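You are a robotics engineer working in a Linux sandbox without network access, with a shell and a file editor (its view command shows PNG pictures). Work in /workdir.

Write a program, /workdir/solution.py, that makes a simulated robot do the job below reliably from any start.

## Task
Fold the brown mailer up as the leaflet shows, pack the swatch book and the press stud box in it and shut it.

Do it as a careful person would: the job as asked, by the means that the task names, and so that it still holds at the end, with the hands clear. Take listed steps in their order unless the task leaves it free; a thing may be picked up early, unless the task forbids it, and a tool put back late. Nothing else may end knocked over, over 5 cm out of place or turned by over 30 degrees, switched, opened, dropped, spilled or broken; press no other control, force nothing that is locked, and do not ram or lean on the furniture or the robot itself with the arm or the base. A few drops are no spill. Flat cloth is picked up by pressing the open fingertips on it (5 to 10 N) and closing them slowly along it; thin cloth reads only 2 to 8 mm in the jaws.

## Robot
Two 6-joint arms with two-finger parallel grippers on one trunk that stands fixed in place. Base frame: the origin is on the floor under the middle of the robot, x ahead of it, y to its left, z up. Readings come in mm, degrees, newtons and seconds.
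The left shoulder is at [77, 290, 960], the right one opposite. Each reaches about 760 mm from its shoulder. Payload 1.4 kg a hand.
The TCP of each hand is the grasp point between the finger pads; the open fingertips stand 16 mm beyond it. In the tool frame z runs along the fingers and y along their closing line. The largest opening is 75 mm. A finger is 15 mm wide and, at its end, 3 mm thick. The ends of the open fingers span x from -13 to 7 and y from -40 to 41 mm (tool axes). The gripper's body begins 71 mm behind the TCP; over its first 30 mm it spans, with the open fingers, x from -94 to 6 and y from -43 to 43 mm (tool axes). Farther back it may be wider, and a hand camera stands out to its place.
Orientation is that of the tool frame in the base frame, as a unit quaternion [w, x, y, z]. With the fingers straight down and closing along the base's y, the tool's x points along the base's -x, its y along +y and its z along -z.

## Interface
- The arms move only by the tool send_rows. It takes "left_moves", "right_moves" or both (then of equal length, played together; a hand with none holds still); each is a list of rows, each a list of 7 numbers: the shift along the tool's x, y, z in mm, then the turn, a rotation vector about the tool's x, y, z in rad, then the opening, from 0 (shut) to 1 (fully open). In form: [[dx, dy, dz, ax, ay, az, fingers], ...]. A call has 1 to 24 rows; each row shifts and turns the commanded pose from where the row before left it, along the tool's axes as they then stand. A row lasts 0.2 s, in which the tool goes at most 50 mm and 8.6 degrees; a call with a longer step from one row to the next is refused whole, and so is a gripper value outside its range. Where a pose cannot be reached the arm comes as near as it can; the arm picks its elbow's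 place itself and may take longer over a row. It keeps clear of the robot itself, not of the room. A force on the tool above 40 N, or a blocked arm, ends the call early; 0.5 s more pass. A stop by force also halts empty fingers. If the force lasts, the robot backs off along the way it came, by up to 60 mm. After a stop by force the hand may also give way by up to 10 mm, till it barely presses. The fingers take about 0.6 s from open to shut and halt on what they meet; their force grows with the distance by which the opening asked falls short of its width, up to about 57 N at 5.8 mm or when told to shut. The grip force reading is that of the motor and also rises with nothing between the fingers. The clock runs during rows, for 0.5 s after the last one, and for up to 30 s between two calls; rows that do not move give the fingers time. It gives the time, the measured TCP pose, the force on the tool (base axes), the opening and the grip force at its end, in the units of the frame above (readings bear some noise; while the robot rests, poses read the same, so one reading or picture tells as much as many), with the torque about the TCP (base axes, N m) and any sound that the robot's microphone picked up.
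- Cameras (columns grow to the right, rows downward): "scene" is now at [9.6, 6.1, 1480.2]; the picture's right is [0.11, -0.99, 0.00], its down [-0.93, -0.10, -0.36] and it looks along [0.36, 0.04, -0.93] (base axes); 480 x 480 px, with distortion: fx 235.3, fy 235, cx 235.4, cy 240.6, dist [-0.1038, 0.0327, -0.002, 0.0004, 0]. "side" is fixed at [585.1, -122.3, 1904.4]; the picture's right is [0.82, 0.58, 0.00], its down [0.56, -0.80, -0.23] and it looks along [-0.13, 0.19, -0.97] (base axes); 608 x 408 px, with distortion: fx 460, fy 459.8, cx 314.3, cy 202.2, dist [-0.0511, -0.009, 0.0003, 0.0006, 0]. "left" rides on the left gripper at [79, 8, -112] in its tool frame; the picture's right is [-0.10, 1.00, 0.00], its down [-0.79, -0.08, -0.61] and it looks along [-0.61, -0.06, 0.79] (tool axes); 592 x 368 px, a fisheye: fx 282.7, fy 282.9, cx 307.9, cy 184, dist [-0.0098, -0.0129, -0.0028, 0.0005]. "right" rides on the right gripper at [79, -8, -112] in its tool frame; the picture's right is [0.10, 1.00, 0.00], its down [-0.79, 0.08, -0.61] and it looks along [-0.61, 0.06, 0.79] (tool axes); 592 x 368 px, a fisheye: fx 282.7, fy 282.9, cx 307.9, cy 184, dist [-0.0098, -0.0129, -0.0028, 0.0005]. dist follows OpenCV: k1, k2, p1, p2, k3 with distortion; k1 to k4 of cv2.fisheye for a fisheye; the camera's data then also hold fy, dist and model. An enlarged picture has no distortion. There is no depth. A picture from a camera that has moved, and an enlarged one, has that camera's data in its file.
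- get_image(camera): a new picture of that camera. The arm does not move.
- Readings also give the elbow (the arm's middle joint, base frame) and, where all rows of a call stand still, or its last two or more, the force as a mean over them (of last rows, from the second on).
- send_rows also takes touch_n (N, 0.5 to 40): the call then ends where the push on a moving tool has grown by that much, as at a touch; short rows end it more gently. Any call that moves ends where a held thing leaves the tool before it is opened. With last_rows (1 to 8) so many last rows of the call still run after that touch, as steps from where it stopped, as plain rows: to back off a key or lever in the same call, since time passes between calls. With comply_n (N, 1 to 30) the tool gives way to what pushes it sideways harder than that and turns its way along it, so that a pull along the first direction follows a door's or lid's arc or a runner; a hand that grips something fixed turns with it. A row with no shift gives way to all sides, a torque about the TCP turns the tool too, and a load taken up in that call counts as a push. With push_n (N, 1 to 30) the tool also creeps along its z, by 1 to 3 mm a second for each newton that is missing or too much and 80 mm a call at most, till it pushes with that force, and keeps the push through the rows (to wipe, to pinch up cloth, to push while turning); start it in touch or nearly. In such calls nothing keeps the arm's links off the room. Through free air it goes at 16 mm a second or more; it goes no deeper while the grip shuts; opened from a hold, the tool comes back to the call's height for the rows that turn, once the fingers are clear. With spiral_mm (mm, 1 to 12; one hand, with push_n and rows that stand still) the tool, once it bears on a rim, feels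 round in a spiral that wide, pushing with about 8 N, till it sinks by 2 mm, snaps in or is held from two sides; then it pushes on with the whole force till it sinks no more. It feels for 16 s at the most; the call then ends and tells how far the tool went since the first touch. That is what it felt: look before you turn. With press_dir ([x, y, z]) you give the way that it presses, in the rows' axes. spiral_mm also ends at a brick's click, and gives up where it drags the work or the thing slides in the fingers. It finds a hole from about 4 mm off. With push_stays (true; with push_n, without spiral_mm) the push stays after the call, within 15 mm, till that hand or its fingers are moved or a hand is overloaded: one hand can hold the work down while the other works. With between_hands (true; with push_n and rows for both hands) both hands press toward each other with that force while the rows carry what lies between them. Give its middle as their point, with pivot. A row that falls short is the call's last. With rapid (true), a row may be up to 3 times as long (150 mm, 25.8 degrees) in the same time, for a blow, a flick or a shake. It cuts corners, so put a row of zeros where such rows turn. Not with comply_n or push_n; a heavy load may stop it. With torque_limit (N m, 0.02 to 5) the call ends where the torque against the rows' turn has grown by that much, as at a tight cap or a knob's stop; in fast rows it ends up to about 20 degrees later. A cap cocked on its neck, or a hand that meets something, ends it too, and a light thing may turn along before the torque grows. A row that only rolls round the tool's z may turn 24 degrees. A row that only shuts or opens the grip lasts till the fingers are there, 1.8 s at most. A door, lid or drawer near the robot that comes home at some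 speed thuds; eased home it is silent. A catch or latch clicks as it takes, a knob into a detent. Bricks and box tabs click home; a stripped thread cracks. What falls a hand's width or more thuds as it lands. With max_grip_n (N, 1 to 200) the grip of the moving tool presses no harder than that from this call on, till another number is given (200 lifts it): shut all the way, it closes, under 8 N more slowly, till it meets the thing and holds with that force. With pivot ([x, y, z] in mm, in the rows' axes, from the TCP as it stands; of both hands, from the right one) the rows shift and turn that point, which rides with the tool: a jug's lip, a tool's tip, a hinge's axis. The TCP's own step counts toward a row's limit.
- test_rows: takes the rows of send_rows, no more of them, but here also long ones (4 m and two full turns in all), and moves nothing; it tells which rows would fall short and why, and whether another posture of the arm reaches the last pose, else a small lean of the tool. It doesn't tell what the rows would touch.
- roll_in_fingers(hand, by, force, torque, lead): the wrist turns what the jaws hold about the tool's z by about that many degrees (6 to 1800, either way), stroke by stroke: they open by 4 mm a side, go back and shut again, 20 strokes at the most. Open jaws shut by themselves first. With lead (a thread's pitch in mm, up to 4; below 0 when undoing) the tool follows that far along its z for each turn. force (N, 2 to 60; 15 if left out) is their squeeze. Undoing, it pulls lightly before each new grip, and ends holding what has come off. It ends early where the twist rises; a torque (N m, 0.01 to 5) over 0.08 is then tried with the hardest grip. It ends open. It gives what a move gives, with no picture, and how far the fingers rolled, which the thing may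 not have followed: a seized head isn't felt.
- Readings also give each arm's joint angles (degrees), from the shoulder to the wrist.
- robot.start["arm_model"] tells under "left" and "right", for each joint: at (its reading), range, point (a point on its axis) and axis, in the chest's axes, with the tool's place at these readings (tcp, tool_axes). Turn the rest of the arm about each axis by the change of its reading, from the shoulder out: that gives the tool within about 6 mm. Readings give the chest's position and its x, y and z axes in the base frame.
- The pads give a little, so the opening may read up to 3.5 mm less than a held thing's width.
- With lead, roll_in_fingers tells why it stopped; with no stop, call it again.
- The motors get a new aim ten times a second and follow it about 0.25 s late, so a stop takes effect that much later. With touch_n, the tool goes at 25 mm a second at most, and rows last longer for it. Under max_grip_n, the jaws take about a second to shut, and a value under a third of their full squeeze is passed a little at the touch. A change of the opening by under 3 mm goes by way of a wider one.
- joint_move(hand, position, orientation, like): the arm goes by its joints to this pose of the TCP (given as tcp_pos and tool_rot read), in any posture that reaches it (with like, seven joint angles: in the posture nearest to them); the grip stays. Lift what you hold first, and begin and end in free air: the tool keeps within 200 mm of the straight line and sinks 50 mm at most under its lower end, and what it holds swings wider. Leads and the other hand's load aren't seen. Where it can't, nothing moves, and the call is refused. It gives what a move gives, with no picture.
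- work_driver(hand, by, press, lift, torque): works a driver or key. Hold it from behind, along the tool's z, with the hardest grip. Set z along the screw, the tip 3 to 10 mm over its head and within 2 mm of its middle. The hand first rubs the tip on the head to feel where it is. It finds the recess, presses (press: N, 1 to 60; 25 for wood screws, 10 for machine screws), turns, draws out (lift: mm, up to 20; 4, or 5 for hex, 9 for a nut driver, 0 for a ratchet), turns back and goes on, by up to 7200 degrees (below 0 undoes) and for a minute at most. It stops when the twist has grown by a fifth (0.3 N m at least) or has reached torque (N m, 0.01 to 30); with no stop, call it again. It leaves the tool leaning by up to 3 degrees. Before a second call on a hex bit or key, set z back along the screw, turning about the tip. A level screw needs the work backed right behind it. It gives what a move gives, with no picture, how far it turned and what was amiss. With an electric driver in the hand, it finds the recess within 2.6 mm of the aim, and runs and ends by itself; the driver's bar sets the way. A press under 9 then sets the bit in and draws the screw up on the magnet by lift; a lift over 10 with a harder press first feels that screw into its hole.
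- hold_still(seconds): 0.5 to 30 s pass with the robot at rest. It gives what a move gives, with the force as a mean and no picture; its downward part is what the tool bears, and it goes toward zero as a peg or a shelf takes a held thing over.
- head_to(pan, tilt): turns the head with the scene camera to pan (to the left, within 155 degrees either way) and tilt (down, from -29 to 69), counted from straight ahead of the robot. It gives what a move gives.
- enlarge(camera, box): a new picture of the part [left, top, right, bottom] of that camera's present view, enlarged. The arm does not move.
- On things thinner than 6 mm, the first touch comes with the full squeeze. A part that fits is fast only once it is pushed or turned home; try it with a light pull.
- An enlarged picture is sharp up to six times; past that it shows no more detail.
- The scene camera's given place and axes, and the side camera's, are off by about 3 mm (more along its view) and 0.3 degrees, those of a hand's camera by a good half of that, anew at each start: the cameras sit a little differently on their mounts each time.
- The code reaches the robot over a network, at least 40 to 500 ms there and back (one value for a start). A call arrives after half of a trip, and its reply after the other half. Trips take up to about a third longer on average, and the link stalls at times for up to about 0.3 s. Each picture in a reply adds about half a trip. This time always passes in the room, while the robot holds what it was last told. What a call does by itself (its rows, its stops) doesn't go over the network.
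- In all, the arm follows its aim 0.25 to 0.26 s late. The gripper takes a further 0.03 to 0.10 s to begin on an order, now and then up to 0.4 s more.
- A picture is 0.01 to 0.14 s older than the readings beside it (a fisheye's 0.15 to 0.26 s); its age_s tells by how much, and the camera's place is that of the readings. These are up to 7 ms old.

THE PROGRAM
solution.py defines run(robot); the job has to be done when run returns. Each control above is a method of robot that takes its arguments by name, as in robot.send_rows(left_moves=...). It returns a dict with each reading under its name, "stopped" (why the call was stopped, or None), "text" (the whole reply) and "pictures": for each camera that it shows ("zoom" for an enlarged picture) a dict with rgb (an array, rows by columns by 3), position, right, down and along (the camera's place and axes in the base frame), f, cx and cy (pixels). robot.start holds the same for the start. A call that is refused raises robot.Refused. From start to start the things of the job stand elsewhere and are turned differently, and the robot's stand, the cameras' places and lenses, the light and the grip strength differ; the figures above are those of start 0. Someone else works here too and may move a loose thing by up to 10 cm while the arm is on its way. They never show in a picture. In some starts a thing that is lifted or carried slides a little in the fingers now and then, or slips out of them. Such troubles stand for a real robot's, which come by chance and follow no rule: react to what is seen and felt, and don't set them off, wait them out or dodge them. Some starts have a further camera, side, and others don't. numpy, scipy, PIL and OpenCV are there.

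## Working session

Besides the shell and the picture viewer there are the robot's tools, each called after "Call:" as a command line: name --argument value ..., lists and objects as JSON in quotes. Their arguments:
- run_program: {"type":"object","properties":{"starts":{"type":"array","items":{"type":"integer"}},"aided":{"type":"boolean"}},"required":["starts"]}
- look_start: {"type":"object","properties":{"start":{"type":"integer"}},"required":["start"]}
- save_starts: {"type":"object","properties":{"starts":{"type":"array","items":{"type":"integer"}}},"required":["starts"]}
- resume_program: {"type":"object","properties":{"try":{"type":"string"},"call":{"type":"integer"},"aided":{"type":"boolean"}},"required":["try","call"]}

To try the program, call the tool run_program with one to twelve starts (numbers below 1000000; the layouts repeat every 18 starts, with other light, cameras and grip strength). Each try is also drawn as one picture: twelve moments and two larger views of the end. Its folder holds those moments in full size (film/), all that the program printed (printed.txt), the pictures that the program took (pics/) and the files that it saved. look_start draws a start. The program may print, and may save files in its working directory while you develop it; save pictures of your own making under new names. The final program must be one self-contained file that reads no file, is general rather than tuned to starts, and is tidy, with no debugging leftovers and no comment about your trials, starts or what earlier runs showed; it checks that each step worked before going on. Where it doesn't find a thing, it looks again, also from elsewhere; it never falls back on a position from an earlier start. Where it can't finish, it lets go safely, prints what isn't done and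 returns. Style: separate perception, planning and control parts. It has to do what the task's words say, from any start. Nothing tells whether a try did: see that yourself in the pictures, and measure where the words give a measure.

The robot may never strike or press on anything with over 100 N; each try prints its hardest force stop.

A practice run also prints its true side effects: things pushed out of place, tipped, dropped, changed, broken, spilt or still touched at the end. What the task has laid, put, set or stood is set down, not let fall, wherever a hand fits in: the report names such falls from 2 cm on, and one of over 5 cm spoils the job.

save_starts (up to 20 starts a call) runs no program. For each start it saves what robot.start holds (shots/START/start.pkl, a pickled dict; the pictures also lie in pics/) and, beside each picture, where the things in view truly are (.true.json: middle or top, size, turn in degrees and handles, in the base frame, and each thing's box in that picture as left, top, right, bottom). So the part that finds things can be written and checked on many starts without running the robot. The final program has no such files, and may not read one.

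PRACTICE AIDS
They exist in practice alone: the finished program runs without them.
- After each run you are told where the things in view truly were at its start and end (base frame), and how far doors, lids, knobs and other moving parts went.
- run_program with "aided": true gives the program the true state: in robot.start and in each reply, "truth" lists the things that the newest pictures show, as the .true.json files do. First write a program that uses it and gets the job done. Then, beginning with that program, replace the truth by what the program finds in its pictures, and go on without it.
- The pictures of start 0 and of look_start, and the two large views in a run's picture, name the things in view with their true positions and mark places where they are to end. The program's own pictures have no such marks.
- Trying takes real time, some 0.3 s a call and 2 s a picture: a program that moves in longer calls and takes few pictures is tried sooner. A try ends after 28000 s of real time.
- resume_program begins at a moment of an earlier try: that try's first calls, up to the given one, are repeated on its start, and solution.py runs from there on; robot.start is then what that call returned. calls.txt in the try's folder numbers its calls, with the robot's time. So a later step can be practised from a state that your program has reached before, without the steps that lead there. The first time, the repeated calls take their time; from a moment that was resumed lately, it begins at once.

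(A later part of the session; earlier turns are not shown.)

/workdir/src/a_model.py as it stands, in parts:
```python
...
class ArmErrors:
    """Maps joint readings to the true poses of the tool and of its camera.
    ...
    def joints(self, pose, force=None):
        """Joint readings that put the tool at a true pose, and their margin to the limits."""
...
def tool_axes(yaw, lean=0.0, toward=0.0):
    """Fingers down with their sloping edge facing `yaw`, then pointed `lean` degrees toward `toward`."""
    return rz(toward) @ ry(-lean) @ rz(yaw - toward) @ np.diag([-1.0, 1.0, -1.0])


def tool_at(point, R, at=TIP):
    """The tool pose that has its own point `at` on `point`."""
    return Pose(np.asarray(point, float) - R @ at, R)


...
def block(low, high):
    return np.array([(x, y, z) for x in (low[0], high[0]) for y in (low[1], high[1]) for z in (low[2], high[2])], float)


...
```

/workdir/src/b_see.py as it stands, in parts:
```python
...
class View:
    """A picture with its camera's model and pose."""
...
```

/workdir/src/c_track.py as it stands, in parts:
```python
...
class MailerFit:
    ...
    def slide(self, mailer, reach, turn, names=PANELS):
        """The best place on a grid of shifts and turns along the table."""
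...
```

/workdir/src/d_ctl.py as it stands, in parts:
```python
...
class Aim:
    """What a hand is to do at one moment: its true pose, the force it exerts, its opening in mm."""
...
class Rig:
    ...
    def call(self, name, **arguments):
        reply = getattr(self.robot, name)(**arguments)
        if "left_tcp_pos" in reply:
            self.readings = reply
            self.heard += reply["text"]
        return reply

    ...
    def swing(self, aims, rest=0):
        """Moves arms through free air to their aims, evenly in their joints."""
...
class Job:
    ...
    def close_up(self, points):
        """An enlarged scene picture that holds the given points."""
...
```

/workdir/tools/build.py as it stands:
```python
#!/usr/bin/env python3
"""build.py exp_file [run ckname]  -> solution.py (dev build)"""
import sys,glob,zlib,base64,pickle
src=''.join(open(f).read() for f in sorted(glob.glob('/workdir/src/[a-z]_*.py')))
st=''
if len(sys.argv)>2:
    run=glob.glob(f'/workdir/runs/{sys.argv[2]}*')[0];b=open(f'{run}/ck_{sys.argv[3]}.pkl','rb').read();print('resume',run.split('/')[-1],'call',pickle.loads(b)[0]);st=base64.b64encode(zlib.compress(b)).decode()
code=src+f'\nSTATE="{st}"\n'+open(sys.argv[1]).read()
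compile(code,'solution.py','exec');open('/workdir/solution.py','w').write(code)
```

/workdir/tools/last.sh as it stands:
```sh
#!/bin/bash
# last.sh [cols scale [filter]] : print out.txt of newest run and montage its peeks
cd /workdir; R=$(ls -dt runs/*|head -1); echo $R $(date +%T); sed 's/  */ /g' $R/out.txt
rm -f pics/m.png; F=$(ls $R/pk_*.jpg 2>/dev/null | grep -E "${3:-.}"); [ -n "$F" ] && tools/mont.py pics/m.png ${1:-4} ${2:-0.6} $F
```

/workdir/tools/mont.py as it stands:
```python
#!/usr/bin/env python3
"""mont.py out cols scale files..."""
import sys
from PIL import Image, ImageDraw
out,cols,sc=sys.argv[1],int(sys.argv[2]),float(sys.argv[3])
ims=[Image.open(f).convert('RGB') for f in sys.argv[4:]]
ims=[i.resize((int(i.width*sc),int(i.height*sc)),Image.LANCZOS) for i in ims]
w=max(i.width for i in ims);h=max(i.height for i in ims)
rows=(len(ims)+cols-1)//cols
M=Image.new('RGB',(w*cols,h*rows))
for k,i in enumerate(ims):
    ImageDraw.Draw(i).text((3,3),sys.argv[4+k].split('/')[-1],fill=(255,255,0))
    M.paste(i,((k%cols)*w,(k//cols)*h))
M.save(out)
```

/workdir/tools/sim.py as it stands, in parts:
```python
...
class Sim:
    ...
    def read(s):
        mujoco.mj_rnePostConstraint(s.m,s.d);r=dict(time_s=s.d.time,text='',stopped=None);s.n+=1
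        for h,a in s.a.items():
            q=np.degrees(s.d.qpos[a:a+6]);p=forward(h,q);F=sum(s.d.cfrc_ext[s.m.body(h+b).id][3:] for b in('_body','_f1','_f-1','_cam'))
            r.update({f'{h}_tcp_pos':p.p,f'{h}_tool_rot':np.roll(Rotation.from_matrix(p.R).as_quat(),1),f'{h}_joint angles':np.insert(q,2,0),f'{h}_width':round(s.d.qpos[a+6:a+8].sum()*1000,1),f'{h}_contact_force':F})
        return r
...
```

Call:
resume_program --try "042_start13" --call 314 --aided true

```text
start 13: the program ran to its end; ended at 799 s after 45 calls; force stops 0; side effects: none; picture: runs/044_start13/film.png
truly, at the start (base frame, mm): brown mailer middle [373.0, 2.0, 741.0], turned -81.0 degrees; swatch book middle [355.0, 390.0, 748.0], turned 65.0 degrees; brown mailer inside top [377.0, 2.0, 743.0], turned -81.0 degrees; press stud box middle [308.0, -296.0, 749.0], turned 6.0 degrees; brown mailer left wall top middle [347.0, 168.0, 741.0], turned to 0.0 degrees (shut 90.0, open 0.0); brown mailer left inner wall middle [342.0, 200.0, 741.0], turned to 0.0 degrees (shut 90.0, open 0.0); brown mailer left outer wall middle [353.0, 134.0, 741.0], turned to -0.0 degrees (shut 90.0, open 0.0); brown mailer left back ear middle [441.0, 140.0, 741.0], turned to 0.0 degrees (shut 90.0, open 0.0); brown mailer left front ear middle [267.0, 113.0, 741.0], turned to -0.0 degrees (shut 90.0, open 0.0); brown mailer right front ear middle [305.0, -136.0, 741.0], turned to -0.0 degrees (shut 90.0, open 0.0); brown mailer right outer wall middle [394.0, -131.0, 741.0], turned to -0.0 degrees (shut 90.0, open 0.0); brown mailer right wall top middle [399.0, -164.0, 741.0], turned to 0.0 degrees (shut 90.0, open 0.0); brown mailer front wall middle [285.0, -12.0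, 741.0], turned to 0.0 degrees (shut 90.0, open 0.0); brown mailer left lid wing middle [532.0, 142.0, 741.0], turned to 0.0 degrees (shut 90.0, open 0.0); brown mailer right inner wall middle [404.0, -197.0, 741.0], turned to 0.0 degrees (shut 90.0, open 0.0); brown mailer back wall middle [462.0, 15.0, 741.0], turned to -0.0 degrees (shut 90.0, open 0.0)
truly, at the end (base frame, mm): brown mailer middle [380.0, 3.0, 741.0], turned -87.0 degrees; swatch book middle [356.0, 390.0, 748.0], turned 65.0 degrees; brown mailer inside top [384.0, 3.0, 743.0], turned -87.0 degrees; press stud box middle [308.0, -296.0, 749.0], turned 6.0 degrees; brown mailer left wall top middle [374.0, 103.0, 802.0], turned to 92.2 degrees (shut 90.0, open 0.0); brown mailer left front ear middle [339.0, 100.0, 773.0], turned to 89.5 degrees (shut 90.0, open 0.0); brown mailer right wall top middle [386.0, -97.0, 803.0], turned to 88.5 degrees (shut 90.0, open 0.0); brown mailer right front ear middle [351.0, -100.0, 773.0], turned to 89.5 degrees (shut 90.0, open 0.0); brown mailer left outer wall middle [374.0, 106.0, 772.0], turned to 89.5 degrees (shut 90.0, open 0.0); brown mailer left inner wall middle [374.0, 99.0, 772.0], turned to 87.2 degrees (shut 90.0, open 0.0); brown mailer right outer wall middle [386.0, -101.0, 772.0], turned to 89.5 degrees (shut 90.0, open 0.0); brown mailer left lid wing middle [375.0, 93.0, 778.0], turned to 94.7 degrees (shut 90.0, open 0.0); brown mailer right inner wall middle [386.0, -94.0, 773.0], turned to 90.8 degrees (shut 90.0, open 0.0); brown mailer right lid wing middle [386.0, -90.0, 778.0], turned to 89.0 degrees (shut 90.0, open 0.0); mailer leaflet middle [621.0, 462.0, 873.0], turned -94.0 degrees; brown mailer front wall middle [318.0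, -1.0, 772.0], turned to 84.6 degrees (shut 90.0, open 0.0)
truly, parts that move: brown mailer left wall top turns from 90 (shut) to 0 (open) degrees: 0 at the start, 0 to 92.3 on the way, 92.2 at the end; brown mailer left inner wall turns from 90 (shut) to 0 (open) degrees: 0 at the start, 0 to 87.2 on the way, 87.2 at the end; brown mailer left outer wall turns from 90 (shut) to 0 (open) degrees: -0 at the start, -0 to 89.5 on the way, 89.5 at the end; brown mailer left back ear turns from 90 (shut) to 0 (open) degrees: 0 at the start, 0 to 0 on the way, 0 at the end; brown mailer left front ear turns from 90 (shut) to 0 (open) degrees: -0 at the start, -0 to 89.5 on the way, 89.5 at the end; brown mailer right front ear turns from 90 (shut) to 0 (open) degrees: -0 at the start, -0 to 89.5 on the way, 89.5 at the end; brown mailer right outer wall turns from 90 (shut) to 0 (open) degrees: -0 at the start, -0 to 89.5 on the way, 89.5 at the end; brown mailer right wall top turns from 90 (shut) to 0 (open) degrees: 0 at the start, 0 to 88.6 on the way, 88.5 at the end
```

```bash
cd /workdir && tools/last.sh 4 0.55 '_h|in|down|off' | sed -E 's/ [LR](i|t|o|be|fe|w)=[0-9()]+//g'
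```

```text
runs/044_start13 21:07:11
[322] arc129 box d[-2. 2. 1.] a0 t0 B=91 F=86 lid=38 tuck=104
2 [ 2.1 -0. 1.9] [-16.3 0. -15.1]
[324] arc136 box d[-2. 2. 1.] a0 t0 B=91 F=86 lid=48 tuck=102
0 [-2.8 -0. 0.2] [-14.1 0. -15.3]
[328] arc143 box d[-1. 5. 1.] a-1 t0 B=91 F=86 lid=56 tuck=99
2 [-3.9 0. -2.6] [-0.2 0. 1.6]
[332] arc149 box d[0. 4. 1.] a0 t0 B=91 F=86 lid=59 tuck=105
2 [ 2.5 0. -0.2] [-7.5 0. -3. ]
[333] h box d[0. 4. 1.] a0 t0 B=91 F=86 lid=59 tuck=105
[336] arc153 box d[0. 4. 1.] a0 t0 B=91 F=86 lid=64 tuck=102
1 [1.2 0. 1.6] [-10.4 0. -7.2]
[340] arc157 box d[0. 4. 1.] a0 t0 B=91 F=86 lid=70 tuck=100
2 [ 1.5 0. -0.1] [-14.7 0. -12.5]
[344] arc161 box d[-0. 1. 1.] a1 t0 B=91 F=86 lid=71 tuck=100
2 [ 4.3 -0. 6.8] [-25.2 0. -28.3]
 l in tip [-36.8 -30.3 81.2] err [26. -5.1 29.6] F [ 1.8 -1.9 -5.7] w 44.0
[345] in box d[-0. 1. 1.] a1 t0 B=91 F=86 lid=71 tuck=100
[346] h box d[-0. 1. 1.] a1 t0 B=91 F=86 lid=71 tuck=100
 l in2 tip [-44.9 -29.4 78.1] err [ 6.1 -4.2 7.9] F [-1.3 0.8 -6. ] w 74.4
[348] in2 box d[-20. 2. 5.] a-3 t3 B=91 F=85 lid=71 tuck=99
 l down tip [-44.1 -28.4 69. ] err [ 7.9 -3.2 0.8] F [ 0.7 0.1 -6. ] w 74.6
[351] down box d[-24. 2. 1.] a-4 t0 B=91 F=85 lid=91 tuck=88
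 l off tip [-52.8 -24.9 141.1] err [-0.8 0.3 2.9] F [0.1 0. 0.6] w 74.6
[354] off box d[-24. 2. 1.] a-4 t0 B=91 F=85 lid=91 tuck=88
== CK S call 354 t 769.1
[359] off2 box d[-24. 2. 1.] a-4 t0 F=85
```

View /workdir/pics/m.png

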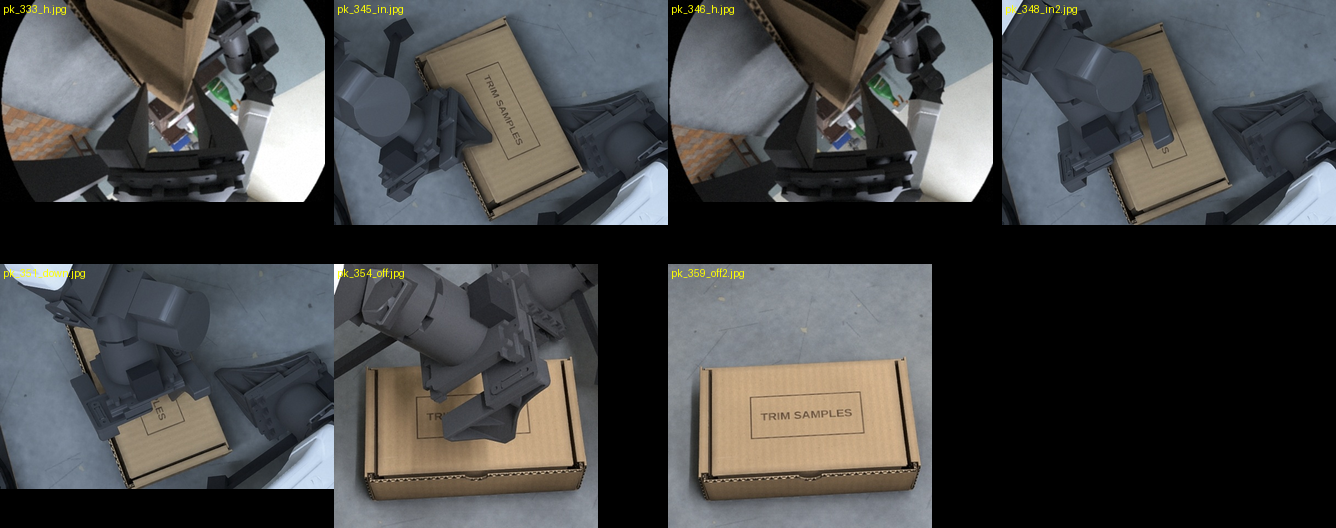

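```bash
cd /workdir; sed -i 's/tau=108/tau=113/' src/x_lid.py; mkdir -p bak && cp -r src bak/src_ctx6; cat src/b_see.py src/c_track.py; cat tools/lib.py
```

```text
# =============================================================================
# Perception
# =============================================================================

class View:
    """A picture with its camera's model and pose."""

    def __init__(self, picture, pose=None):
        self.data = picture
        self.rgb = np.asarray(picture["rgb"], np.float32)
        if pose is None:
            axes = np.column_stack([picture["right"], picture["down"], picture["along"]])
            pose = Pose(picture["position"], Rotation.from_matrix(axes).as_matrix())
        self.pose = pose

    def project(self, points, pose=None):
        local = (pose or self.pose).inv()(points)
        x, y, z = local[..., 0], local[..., 1], local[..., 2]
        data = self.data
        if data.get("model") == "fisheye":
            r = np.hypot(x, y) + 1e-9
            t = np.minimum(np.arctan2(r, z), 1.5)
            k, t2 = data["dist"], t * t
            gain = t * (1 + t2 * (k[0] + t2 * (k[1] + t2 * (k[2] + t2 * k[3])))) / r
            x, y = x * gain, y * gain
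        else:
            z = np.maximum(z, 1.0)
            x, y = x / z, y / z
            if data.get("dist") is not None:
                k1, k2, p1, p2, k3 = data["dist"]
                r2 = x * x + y * y
                gain = 1 + r2 * (k1 + r2 * (k2 + r2 * k3))
                x, y = (x * gain + 2 * p1 * x * y + p2 * (r2 + 2 * x * x),
                        y * gain + p1 * (r2 + 2 * y * y) + 2 * p2 * x * y)
        return np.stack([x * data["f"] + data["cx"], y * data.get("fy", data["f"]) + data["cy"]], -1)

    def shows(self, pixels, border=3):
        rows, columns = self.rgb.shape[:2]
        return np.all((pixels >= border) & (pixels <= (columns - 1 - border, rows - 1 - border)), axis=-1)


def sample(image, pixels):
    pixels = pixels.astype(np.float32)
    return cv2.remap(image, pixels[..., 0], pixels[..., 1], cv2.INTER_LINEAR, borderMode=cv2.BORDER_REPLICATE)


def warmth(rgb):
    """High on brown card, near zero on grey, below zero on blue; shadows change it little."""
    return (rgb[..., 0] - rgb[..., 2]) / (rgb.mean(-1) + 12)


def redness(rgb):
    """Near zero on card and on grey, high on red-brown."""
    return (rgb[..., 0] - 2 * rgb[..., 1] + rgb[..., 2]) / (rgb.mean(-1) + 12)


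def image_normals(view, points, normals, tangents, pose=None):
    """Pixels of edge points, and the unit directions across the edges in the picture."""
    pixels = view.project(points, pose)
    along = view.project(points + tangents, pose) - pixels
    across = unit(np.stack([along[:, 1], -along[:, 0]], 1))
    outward = ((view.project(points + normals, pose) - pixels) * across).sum(1)
    return pixels, across * np.where(outward < 0, -1, 1)[:, None]


def card_edge_offsets(view, pixels, across, reach):
    """How far along `across` the card gives way to the table, and where that was found at all."""
    light = view.rgb.mean(-1)
    steps = np.arange(-reach - 3, reach + 3.01, 0.25)
    lines = pixels[:, None] + steps[None, :, None] * across[:, None]
    warm = sample(cv2.GaussianBlur(warmth(view.rgb), (0, 0), 0.7), lines)
    lit = sample(light, lines)
    plausible = (lit[:, :-24] > 35) & (lit[:, 24:] > 0.45 * lit[:, :-24]) & (warm[:, :-24] - warm[:, 24:] > 0.22)
    score = np.where(plausible, warm[:, 6:-18] - warm[:, 18:-6], 0)
    best = score.argmax(1)
    found = (score.max(1) > 0.13) & (best > 0) & (best < score.shape[1] - 1) & view.shows(pixels)
    rough = steps[best + 12]
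    fine = rough[:, None] + np.arange(-3, 3.01, 0.5)
    colours = sample(view.rgb, pixels[:, None] + fine[..., None] * across[:, None])
    card, ground = colours[:, :2].mean(1), colours[:, -2:].mean(1)
    only_card = card - ground * ((card * ground).sum(1) / ((ground * ground).sum(1) + 1))[:, None]
    share = (colours * only_card[:, None]).sum(2) / ((card * only_card).sum(1) + 1e-3)[:, None]
    return rough + np.clip((share[:, 2:-2].mean(1) - 0.5) * 4.5, -1, 1), found


def robust_step(jacobian, offsets, prior, x, reach):
    """One outlier-proof Gauss-Newton step toward measured edge offsets."""
    step = np.zeros(len(x))
    for i in range(8):
        left = offsets - jacobian @ step
        weight = 1 / (1 + (left / max(0.5, reach * 0.7 ** i / 2)) ** 2) ** 2
        information = jacobian.T @ (jacobian * weight[:, None])
        step = np.linalg.solve(information + prior, jacobian.T @ (weight * offsets) - prior @ x)
    return step, information, int((np.abs(offsets - jacobian @ step) < 0.8).sum())


def fit_blank(view, blank, spread, reaches):
    """Fits the flat blank's outline to a view.

    Returns the blank's pose, the information on its six nudges, and the count of edge points that agree.
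    """
    flat, flat_normals = edge_samples(OUTLINE)
    faces_camera = ((blank.inv()(view.pose.p) - flat) * flat_normals).sum(1) > 0
    flat[:, 2] = np.where(faces_camera, 0.5, CARD)
    x = np.zeros(6)
    for reach in reaches:
        pose = blank.nudged(x)
        normals = flat_normals @ pose.R.T
        pixels, across = image_normals(view, pose(flat), normals, np.cross(EZ, normals))
        offsets, found = card_edge_offsets(view, pixels, across, reach)
        jacobian = np.stack([((view.project(blank.nudged(x + 0.01 * e)(flat)) - pixels) * across).sum(1) / 0.01
                             for e in np.eye(6)], 1)
        prior = np.diag(1 / np.square(spread)) * (reach / 3) ** 2 * (2 if reach > 10 else 0.1)
        step, information, agreeing = robust_step(jacobian[found], offsets[found], prior, x, reach)
        x = x + step
    return blank.nudged(x), information, agreeing


def top_view(view, xs, ys, z):
    """The picture laid out on a level plane, rows along x and columns along y, and what of it is in view."""
    grid = np.stack(np.meshgrid(xs, ys, [z], indexing="ij"), -1)[:, :, 0]
    pixels = view.project(grid)
    return sample(view.rgb, pixels), view.shows(pixels)


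def search_blank(view, cell=5.0):
    """The rough pose of the flat blank anywhere on the table, and how well it matches (1 is perfect)."""
    xs, ys = np.arange(-160, 1000, cell), np.arange(-760, 760, cell)
    rgb, shown = top_view(view, xs, ys, TABLE_Z)
    warm = warmth(rgb)
    middle = warm[np.ix_((xs > 280) & (xs < 720), np.abs(ys) < 400)]
    grey, brown = np.percentile(middle, (25, 93))
    card = np.clip((warm - grey) / max(brown - grey, 0.25), 0, 1) * (redness(rgb) < 0.22) * shown
    half = int(330 / cell)
    best = (-1, None)
    for heading in range(-180, 180, 4):
        corners = OUTLINE @ rz(heading)[:2, :2].T / cell + half
        inside = cv2.fillPoly(np.zeros((2 * half + 1,) * 2, np.float32), [np.int32(corners[:, ::-1] * 16)], 1, shift=4)
        rim = cv2.dilate(inside, np.ones((9, 9))) - inside
        score = cv2.matchTemplate(card.astype(np.float32), inside / inside.sum() - rim / rim.sum(), cv2.TM_CCORR)
        row, column = np.unravel_index(score.argmax(), score.shape)
        if score[row, column] > best[0]:
            best = (score[row, column], on_table(xs[row + half], ys[column + half], heading))
    return best[1], best[0]


def fingertip_pixel(view, near):
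    """The end of a dark fingertip against a plain bright ground, or None."""
    u0, v0 = np.round(near).astype(int) - (22, 18)
    patch = cv2.resize(view.rgb[v0:v0 + 36, u0:u0 + 44].mean(-1), None, fx=4, fy=4, interpolation=cv2.INTER_CUBIC)
    dark, bright = np.percentile(patch[-24:], 8), np.median(patch[:60])
    if bright < 1.8 * dark or np.percentile(patch[:20], 3) < 0.7 * bright:
        return None
    labels = cv2.connectedComponents((patch < (dark + bright) / 2).astype(np.uint8))[1]
    v, u = np.nonzero(labels == np.bincount(labels[-1], minlength=2)[1:].argmax() + 1)
    if not len(v):
        return None
    return vec(u0 + (u[v < v.min() + 12].mean() + 0.5) / 4 - 0.5, v0 + v.min() / 4 - 0.5)


def fit_arm_errors(hand, shots, blank):
    """Calibrates an arm from (joint readings, slack, picture) shots of the flat blank, fingers shut.

    Returns the errors and the count of shots that agree with them.
    """
    errors = ArmErrors(hand)
    corner = vec(6.2, 0, 16)
    tips = [fingertip_pixel(view, view.project(corner))
            for view in (View(picture, errors.camera) for _, _, picture in shots)]
    tips = [tip for tip in tips if tip is not None]
    lens = View(shots[0][2])
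    wobble = np.diag(np.square([0.5, 0.5, 0.4, 0.12, 0.12, 0.12]))
    sightings = {}

    def misfit(guess, i):
        in_camera, whiten = sightings[i]
        return whiten @ (guess.tool(*shots[i][:2]) @ guess.camera @ in_camera).minus(blank)

    def residuals(params):
        guess = ArmErrors(hand, params)
        parts = [(params - guess.EXPECTED) / guess.SPREAD] + [misfit(guess, i) for i in sightings]
        if tips:
            parts.append((lens.project(corner, guess.camera) - np.median(tips, axis=0)) / 0.4)
        return np.concatenate(parts)

    for again in (False, True):
        for i, (q, slack, picture) in enumerate(shots):
            view = View(picture, errors.tool(q, slack) @ errors.camera)
            reaches = (8, 5, 3, 3) if again else (40, 30, 20, 12, 8, 5, 3, 3)
            seen, information, agreeing = fit_blank(view, blank, (25, 25, 15, 4, 4, 4), reaches)
            sightings.pop(i, None)
            if agreeing > 80:
                doubt = np.linalg.inv(information / 0.4 ** 2 + 1e-3 * np.eye(6)) + wobble
                sightings[i] = (view.pose.inv() @ seen, np.linalg.cholesky(np.linalg.inv(doubt)).T)
            if i == len(shots) - 1 or (not again and len(sightings) <= 2):
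                errors = ArmErrors(hand, least_squares(residuals, errors.params, loss="soft_l1", f_scale=2.5,
                                                       x_scale=errors.SPREAD, ftol=1e-4).x)
    return errors, sum(np.linalg.norm(misfit(errors, i)) < 8 for i in sightings)

def first_hit(eye, points, solids):
    """How far along the sight line to each point the first solid lies: 1 at the point, infinite for none."""
    if not solids:
        return np.full(len(points), np.inf)
    planes = np.array(solids, np.float32).transpose(1, 0, 2)
    slope = planes[..., :3] @ (points - eye).T.astype(np.float32) + 1e-9
    crossing = -(planes[..., :3] @ eye.astype(np.float32) + planes[..., 3])[..., None] / slope
    enter, leave = np.where(slope < 0, crossing, 0).max(0), np.where(slope > 0, crossing, np.inf).min(0)
    return np.where((enter < leave) & (enter > 0), enter, np.inf).min(0)


def crowding(pixels, across):
    """How many edge points share each one's stretch of the picture."""
    apart = pixels[None] - pixels[:, None]
    over = (apart * across[:, None]).sum(-1) ** 2
    return (np.exp(-over / 8 - ((apart ** 2).sum(-1) - over) / 9) * (across @ across.T) ** 2).sum(1)


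class MailerFit:
    """Fits the partly folded mailer to the edges in one view; `occluders` are solids that may hide it."""

    def __init__(self, view, occluders=()):
        self.view, self.occluders = view, list(occluders)
        smooth = cv2.GaussianBlur(view.rgb, (0, 0), 0.8)
        warm = warmth(smooth)
        lit = smooth.mean(-1) > 45
        grey, brown = np.percentile(warm[lit], (6, 90))
        card = np.clip(((warm - grey) / max(brown - grey, 0.3) - 0.2) / 0.5, 0, 1)
        self.features = np.dstack([np.log(smooth.mean(-1) + 15), card]).astype(np.float32)

    def edges(self, mailer, names=PANELS, width=3.0):
        """The edge points in sight, their pixels, the ways across them, and whether card lies on either side."""
        view, eye, solids = self.view, self.view.pose.p, mailer.solids()
        owners, flat, points, tangents = [], [], [], []
        for name in names:
            p, t, creases = PANEL_EDGES[name]
            sharp = np.array([not c or mailer[c] > 25 for c in creases])
            pose = mailer.panel(name)
            owners += [name] * sharp.sum()
            flat.append(p[sharp]), points.append(pose(p[sharp])), tangents.append(t[sharp] @ pose.R.T)
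        owners, flat, points, tangents = np.array(owners), np.vstack(flat), np.vstack(points), np.vstack(tangents)
        aside = np.cross(unit(points - eye), tangents)
        keep = (first_hit(eye, points, solids + self.occluders) > 1) & view.shows(view.project(points), 6)
        owners, flat, points, tangents, aside = owners[keep], flat[keep], points[keep], tangents[keep], aside[keep]
        pixels, across = image_normals(view, points, unit(aside), tangents)
        step = unit(aside) * (width * np.linalg.norm(points - eye, axis=1) / view.data["f"])[:, None]

        def card_at(targets):
            depth = first_hit(eye, targets, solids)
            hit = np.abs(mailer.pose.inv()(eye + np.minimum(depth, 9)[:, None] * (targets - eye)))
            return np.isfinite(depth) & ~np.all((hit > (*SLOT[0], 0)) & (hit < (*SLOT[2], CARD)), axis=1)

        card = np.stack([card_at(points - step), card_at(points + step)], -1)
        return SimpleNamespace(owners=owners, flat=flat, points=points, pixels=pixels, across=across, card=card,
                               width=width, weight=np.minimum(np.linalg.norm(aside, axis=1), 1 / crowding(pixels, across)))

    def support(self, edges, pixels):
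        """How well the picture bears out each edge point if it lay at `pixels`: up to 1, below 0 if not."""
        if not len(edges.points):
            return np.zeros(pixels.shape[:-1])
        grid = pixels.reshape(-1, len(edges.points), 2)
        left, before, after, right = (sample(self.features, grid + k * edges.width * edges.across)
                                      for k in (-1, -1 / 3, 1 / 3, 1))
        wrong = np.abs(left[..., 1] - edges.card[:, 0]) + np.abs(right[..., 1] - edges.card[:, 1])
        outline = np.diff(edges.card.astype(int))[:, 0]
        step = after - before
        contrast = np.where(outline, 1.5 * outline * step[..., 1], 0.9 * np.tanh(np.abs(step[..., 0]) / 0.2))
        return np.clip(contrast - 0.2 - 0.6 * wrong, -0.8, 1.3).reshape(pixels.shape[:-1])

    def slide(self, mailer, reach, turn, names=PANELS):
        """The best place on a grid of shifts and turns along the table."""
        scale = self.view.data["f"] / np.linalg.norm(mailer.pose.p - self.view.pose.p)
        edges = self.edges(mailer, names, max(3.0, 0.4 * reach * scale))
        local = mailer.pose.inv()(edges.points)
        shifts = np.linspace(-reach, reach, 13)
        poses = [mailer.pose.nudged(vec(x, y, 0, 0, 0, a)) for x in shifts for y in shifts
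                 for a in np.linspace(-turn, turn, 9)]
        scores = self.support(edges, self.view.project(np.array([pose(local) for pose in poses]))) @ edges.weight
        return mailer.changed(pose=poses[scores.argmax()])

    def scan(self, mailer, name, low, high):
        """The best angle of one crease."""
        angles = np.arange(low, high + 0.1, 0.75 if len(family(name)) > 3 else 1.25)
        scores = []
        for angle in angles:
            edges = self.edges(mailer.changed({name: angle}), family(name))
            scores.append(self.support(edges, edges.pixels) @ edges.weight - 0.03 * abs(angle - mailer[name]))
        return mailer.changed({name: angles[np.argmax(scores)]})

    def refine(self, mailer, spread, creases):
        """Settles the pose (within `spread`) and the angles of `creases` on the nearest edges."""
        def varied(x):
            return mailer.changed({name: mailer[name] + a for name, a in zip(creases, x[6:])}, mailer.pose.nudged(x))

        def pixels_at(x):
            state, points = varied(x), np.zeros_like(edges.flat)
            for name in set(edges.owners):
                points[edges.owners == name] = state.panel(name)(edges.flat[edges.owners == name])
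            return self.view.project(points)

        x = np.zeros(6 + len(creases))
        prior = np.diag(1 / np.square(np.r_[spread, np.full(len(creases), 2.0)]))
        for reach in (4, 2.5, 1.5):
            edges = self.edges(varied(x))
            if len(edges.points) < 20:
                break
            steps = np.arange(-reach, reach + 0.1, 0.25)
            scores = self.support(edges, edges.pixels + steps[:, None, None] * edges.across)
            best = (scores - 0.02 * steps[:, None] ** 2).argmax(0)
            found = (scores.max(0) > 0.25) & (best > 0) & (best < len(steps) - 1)
            jacobian = np.stack([((pixels_at(x + 0.01 * e) - edges.pixels) * edges.across).sum(1) / 0.01
                                 for e in np.eye(len(x))], 1)
            x = x + robust_step(jacobian[found], steps[best][found], prior, x, reach)[0]
        return varied(x)

    def agreement(self, mailer, names=PANELS):
        """The share of these panels' edge points in sight that the picture bears out, and their count."""
        edges = self.edges(mailer, names)
        scores = self.support(edges, edges.pixels + vec(-1, 0, 1)[:, None, None] * edges.across).max(0)
        return (scores > 0.1).sum() / max(len(scores), 1), len(scores)

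    def follow(self, mailer, ranges):
        """Finds the mailer near its last state; `ranges` bounds the creases that may have changed much."""
        changing = {member for name in ranges for member in family(name)}
        steady = [name for name in PANELS if name not in changing]
        mailer = self.slide(self.slide(mailer, 24, 8, steady), 6, 2, steady)
        for again in (False, True):
            for name, (low, high) in ranges.items():
                mailer = self.scan(mailer, name, low, high)
            if not again:
                mailer = self.slide(self.slide(mailer, 12, 3), 4, 1)
        return self.refine(mailer, (3, 3, 0.01, 0.001, 0.001, 1), list(PANELS)[1:])


import sys,glob,pickle,json
exec(''.join(open(f).read() for f in sorted(glob.glob('/workdir/src/[a-z]_*.py'))))
```

```bash
cd /workdir && tools/mont.py pics/m.png 6 0.62 $(for i in $(seq 0 17); do ls shots/$i/pics/*scene.png; done)
```

```text
(no output)
```

View /workdir/pics/m.png

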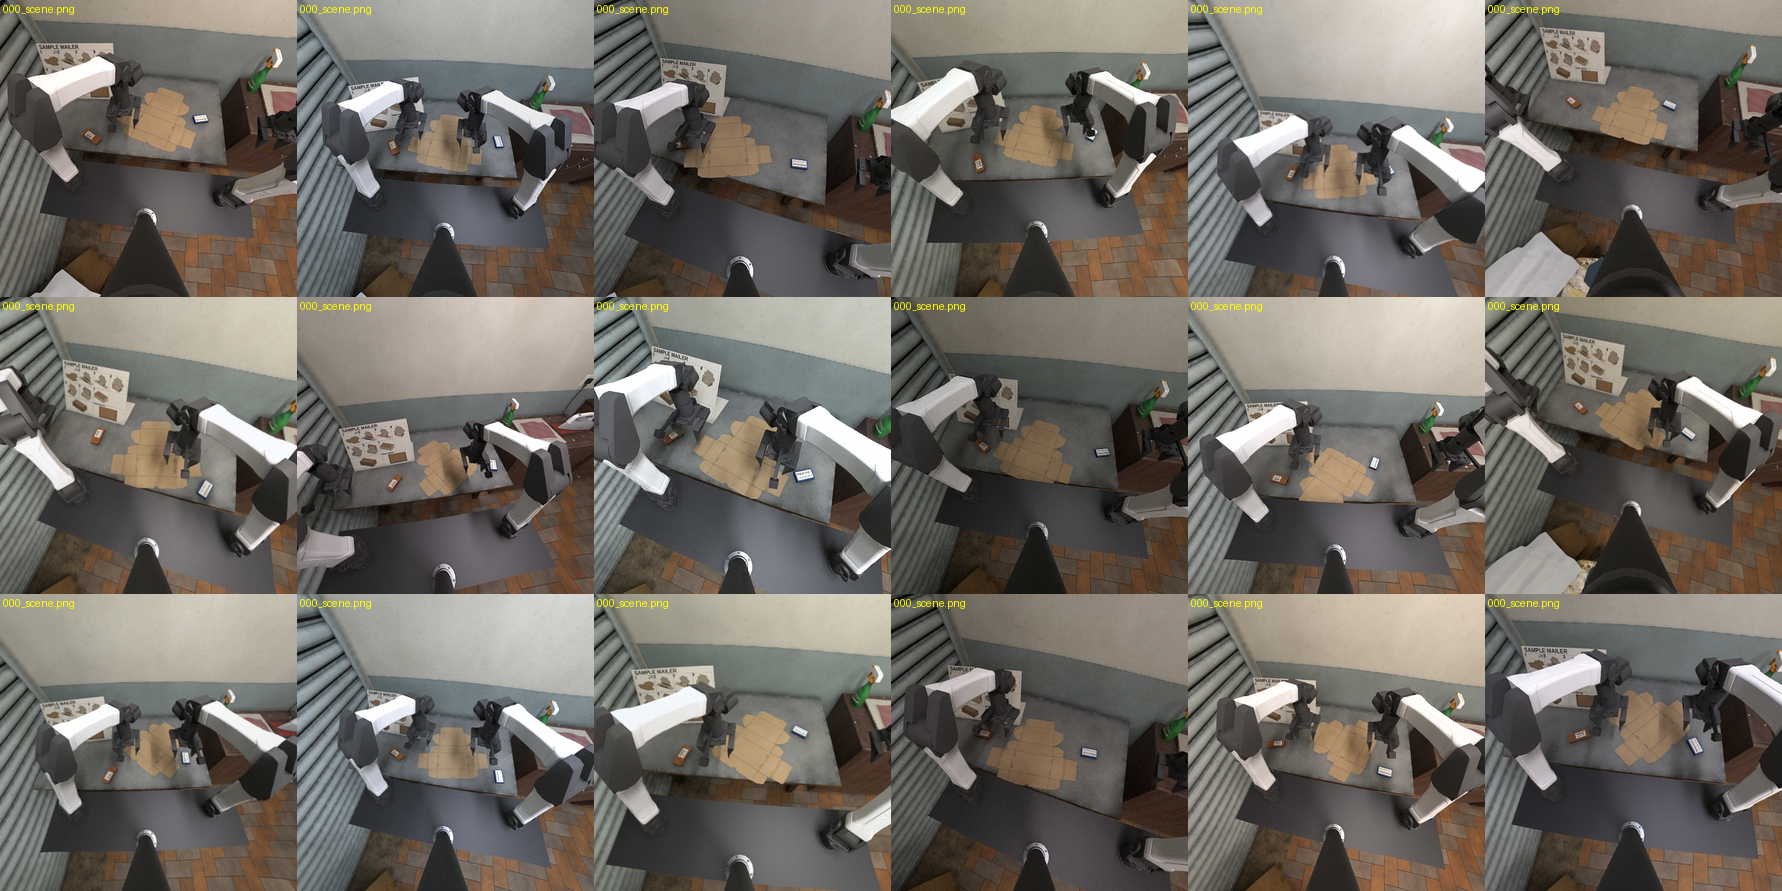

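```bash
cd /workdir
python - <<'E'
exec(open('/workdir/tools/lib.py').read())
for s in range(18):
    T={}
    for f in glob.glob(f'shots/{s}/pics/*.true.json'):
        j=json.load(open(f));j=j if isinstance(j,list) else j['things']
        for t in j: T[t['name']]=t
    st=pickle.load(open(f'shots/{s}/start.pkl','rb'))
    if s==0: print([ (n,t['size']) for n,t in T.items() if not n.startswith('brown mailer ')])
    t=T.get('mailer leaflet');print(s,t and (t['centre'],t['yaw']),np.round(st['left_tcp_pos']),np.round(st['right_tcp_pos']))
for p in((200,440,980),(190,430,1000),(230,450,990)):
  for yaw in(0,30): print(p,yaw,ArmErrors('left').joints(tool_at(p,tool_axes(yaw))))
E
```

```text
[('brown mailer', [206.0, 118.0, 3.0]), ('swatch book', [110.0, 49.0, 17.0]), ('press stud box', [85.0, 52.0, 18.0])]
0 None [309. 123. 953.] [ 267. -458.  973.]
1 None [354. 176. 953.] [322. -91. 953.]
2 None [300. 301. 953.] [ 312. -364.  952.]
3 None [ 299.  151. 1008.] [ 348. -185.  952.]
4 None [307. 128. 990.] [ 252. -100. 1022.]
5 None [253. 593. 954.] [ 299. -398.  951.]
6 None [269. 580. 953.] [270. -30. 952.]
7 None [297. 408. 953.] [ 332. -213.  953.]
8 None [286. 322. 951.] [272. -20. 952.]
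9 ([599.0, 417.0, 873.0], -92.0) [307. 247. 976.] [ 289. -422.  988.]
10 None [302. 141. 998.] [ 271. -451. 1018.]
11 None [252. 594. 953.] [272. -34. 953.]
12 None [325.  80. 953.] [ 283. -178.  999.]
13 None [349. 187. 952.] [ 308. -125.  999.]
14 None [312. 114. 952.] [ 330. -519.  953.]
15 None [319. 309. 952.] [ 313. -361.  949.]
16 None [333. 210. 953.] [ 310. -122.  984.]
17 None [308. 124. 953.] [ 340. -195.  953.]
(200, 440, 980) 0 (array([-36.4,  -7.9, 108.3,  79.8,  90.6, -36.4]), 8.217491213048064)
(200, 440, 980) 30 (array([-41.4,  -5.9, 106.6,  79.5,  90.6, -11.4]), 8.484365499073604)
(190, 430, 1000) 0 (array([-35.8, -10.4, 105.9,  84.8,  90.6, -35.8]), 3.1917335953179986)
(190, 430, 1000) 30 (array([-41.1,  -8.5, 104.3,  84.5,  90.6, -11.1]), 3.548950613129861)
(230, 450, 990) 0 (array([-34.3,  -1.2, 100. ,  81.4,  90.5, -34.3]), 6.559352509269729)
(230, 450, 990) 30 (array([-38.8,   0.6,  98.2,  81.4,  90.6,  -8.8]), 6.578015598188557)
```

```bash
cd /workdir
cat > exp/e26.py <<'E'
def experiment(job):
    rig=job.rig;rig.call('head_to',pan=0,tilt=60)
    rig.swing({a:Aim(tool_at((205,440*a.side,965),tool_axes(0)),opening=0) for a in rig.arms})
    r=rig.call('get_image',camera='scene');job.scene=View(r['pictures']['scene']);T={t['name']:t for t in r['truth']};D=dict(scene=r['pictures']['scene'],truth=T)
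    D['table']=job.close_up(block((170,-520,740),(800,620,740))).data
    for n in('swatch book','press stud box'):
        if n in T: D[n]=job.close_up(block((-90,-90,0),(90,90,0))+T[n]['centre']).data
    pickle.dump(D,open('survey.pkl','wb'))
E
python tools/build.py exp/e26.py
```

```text
(no output)
```

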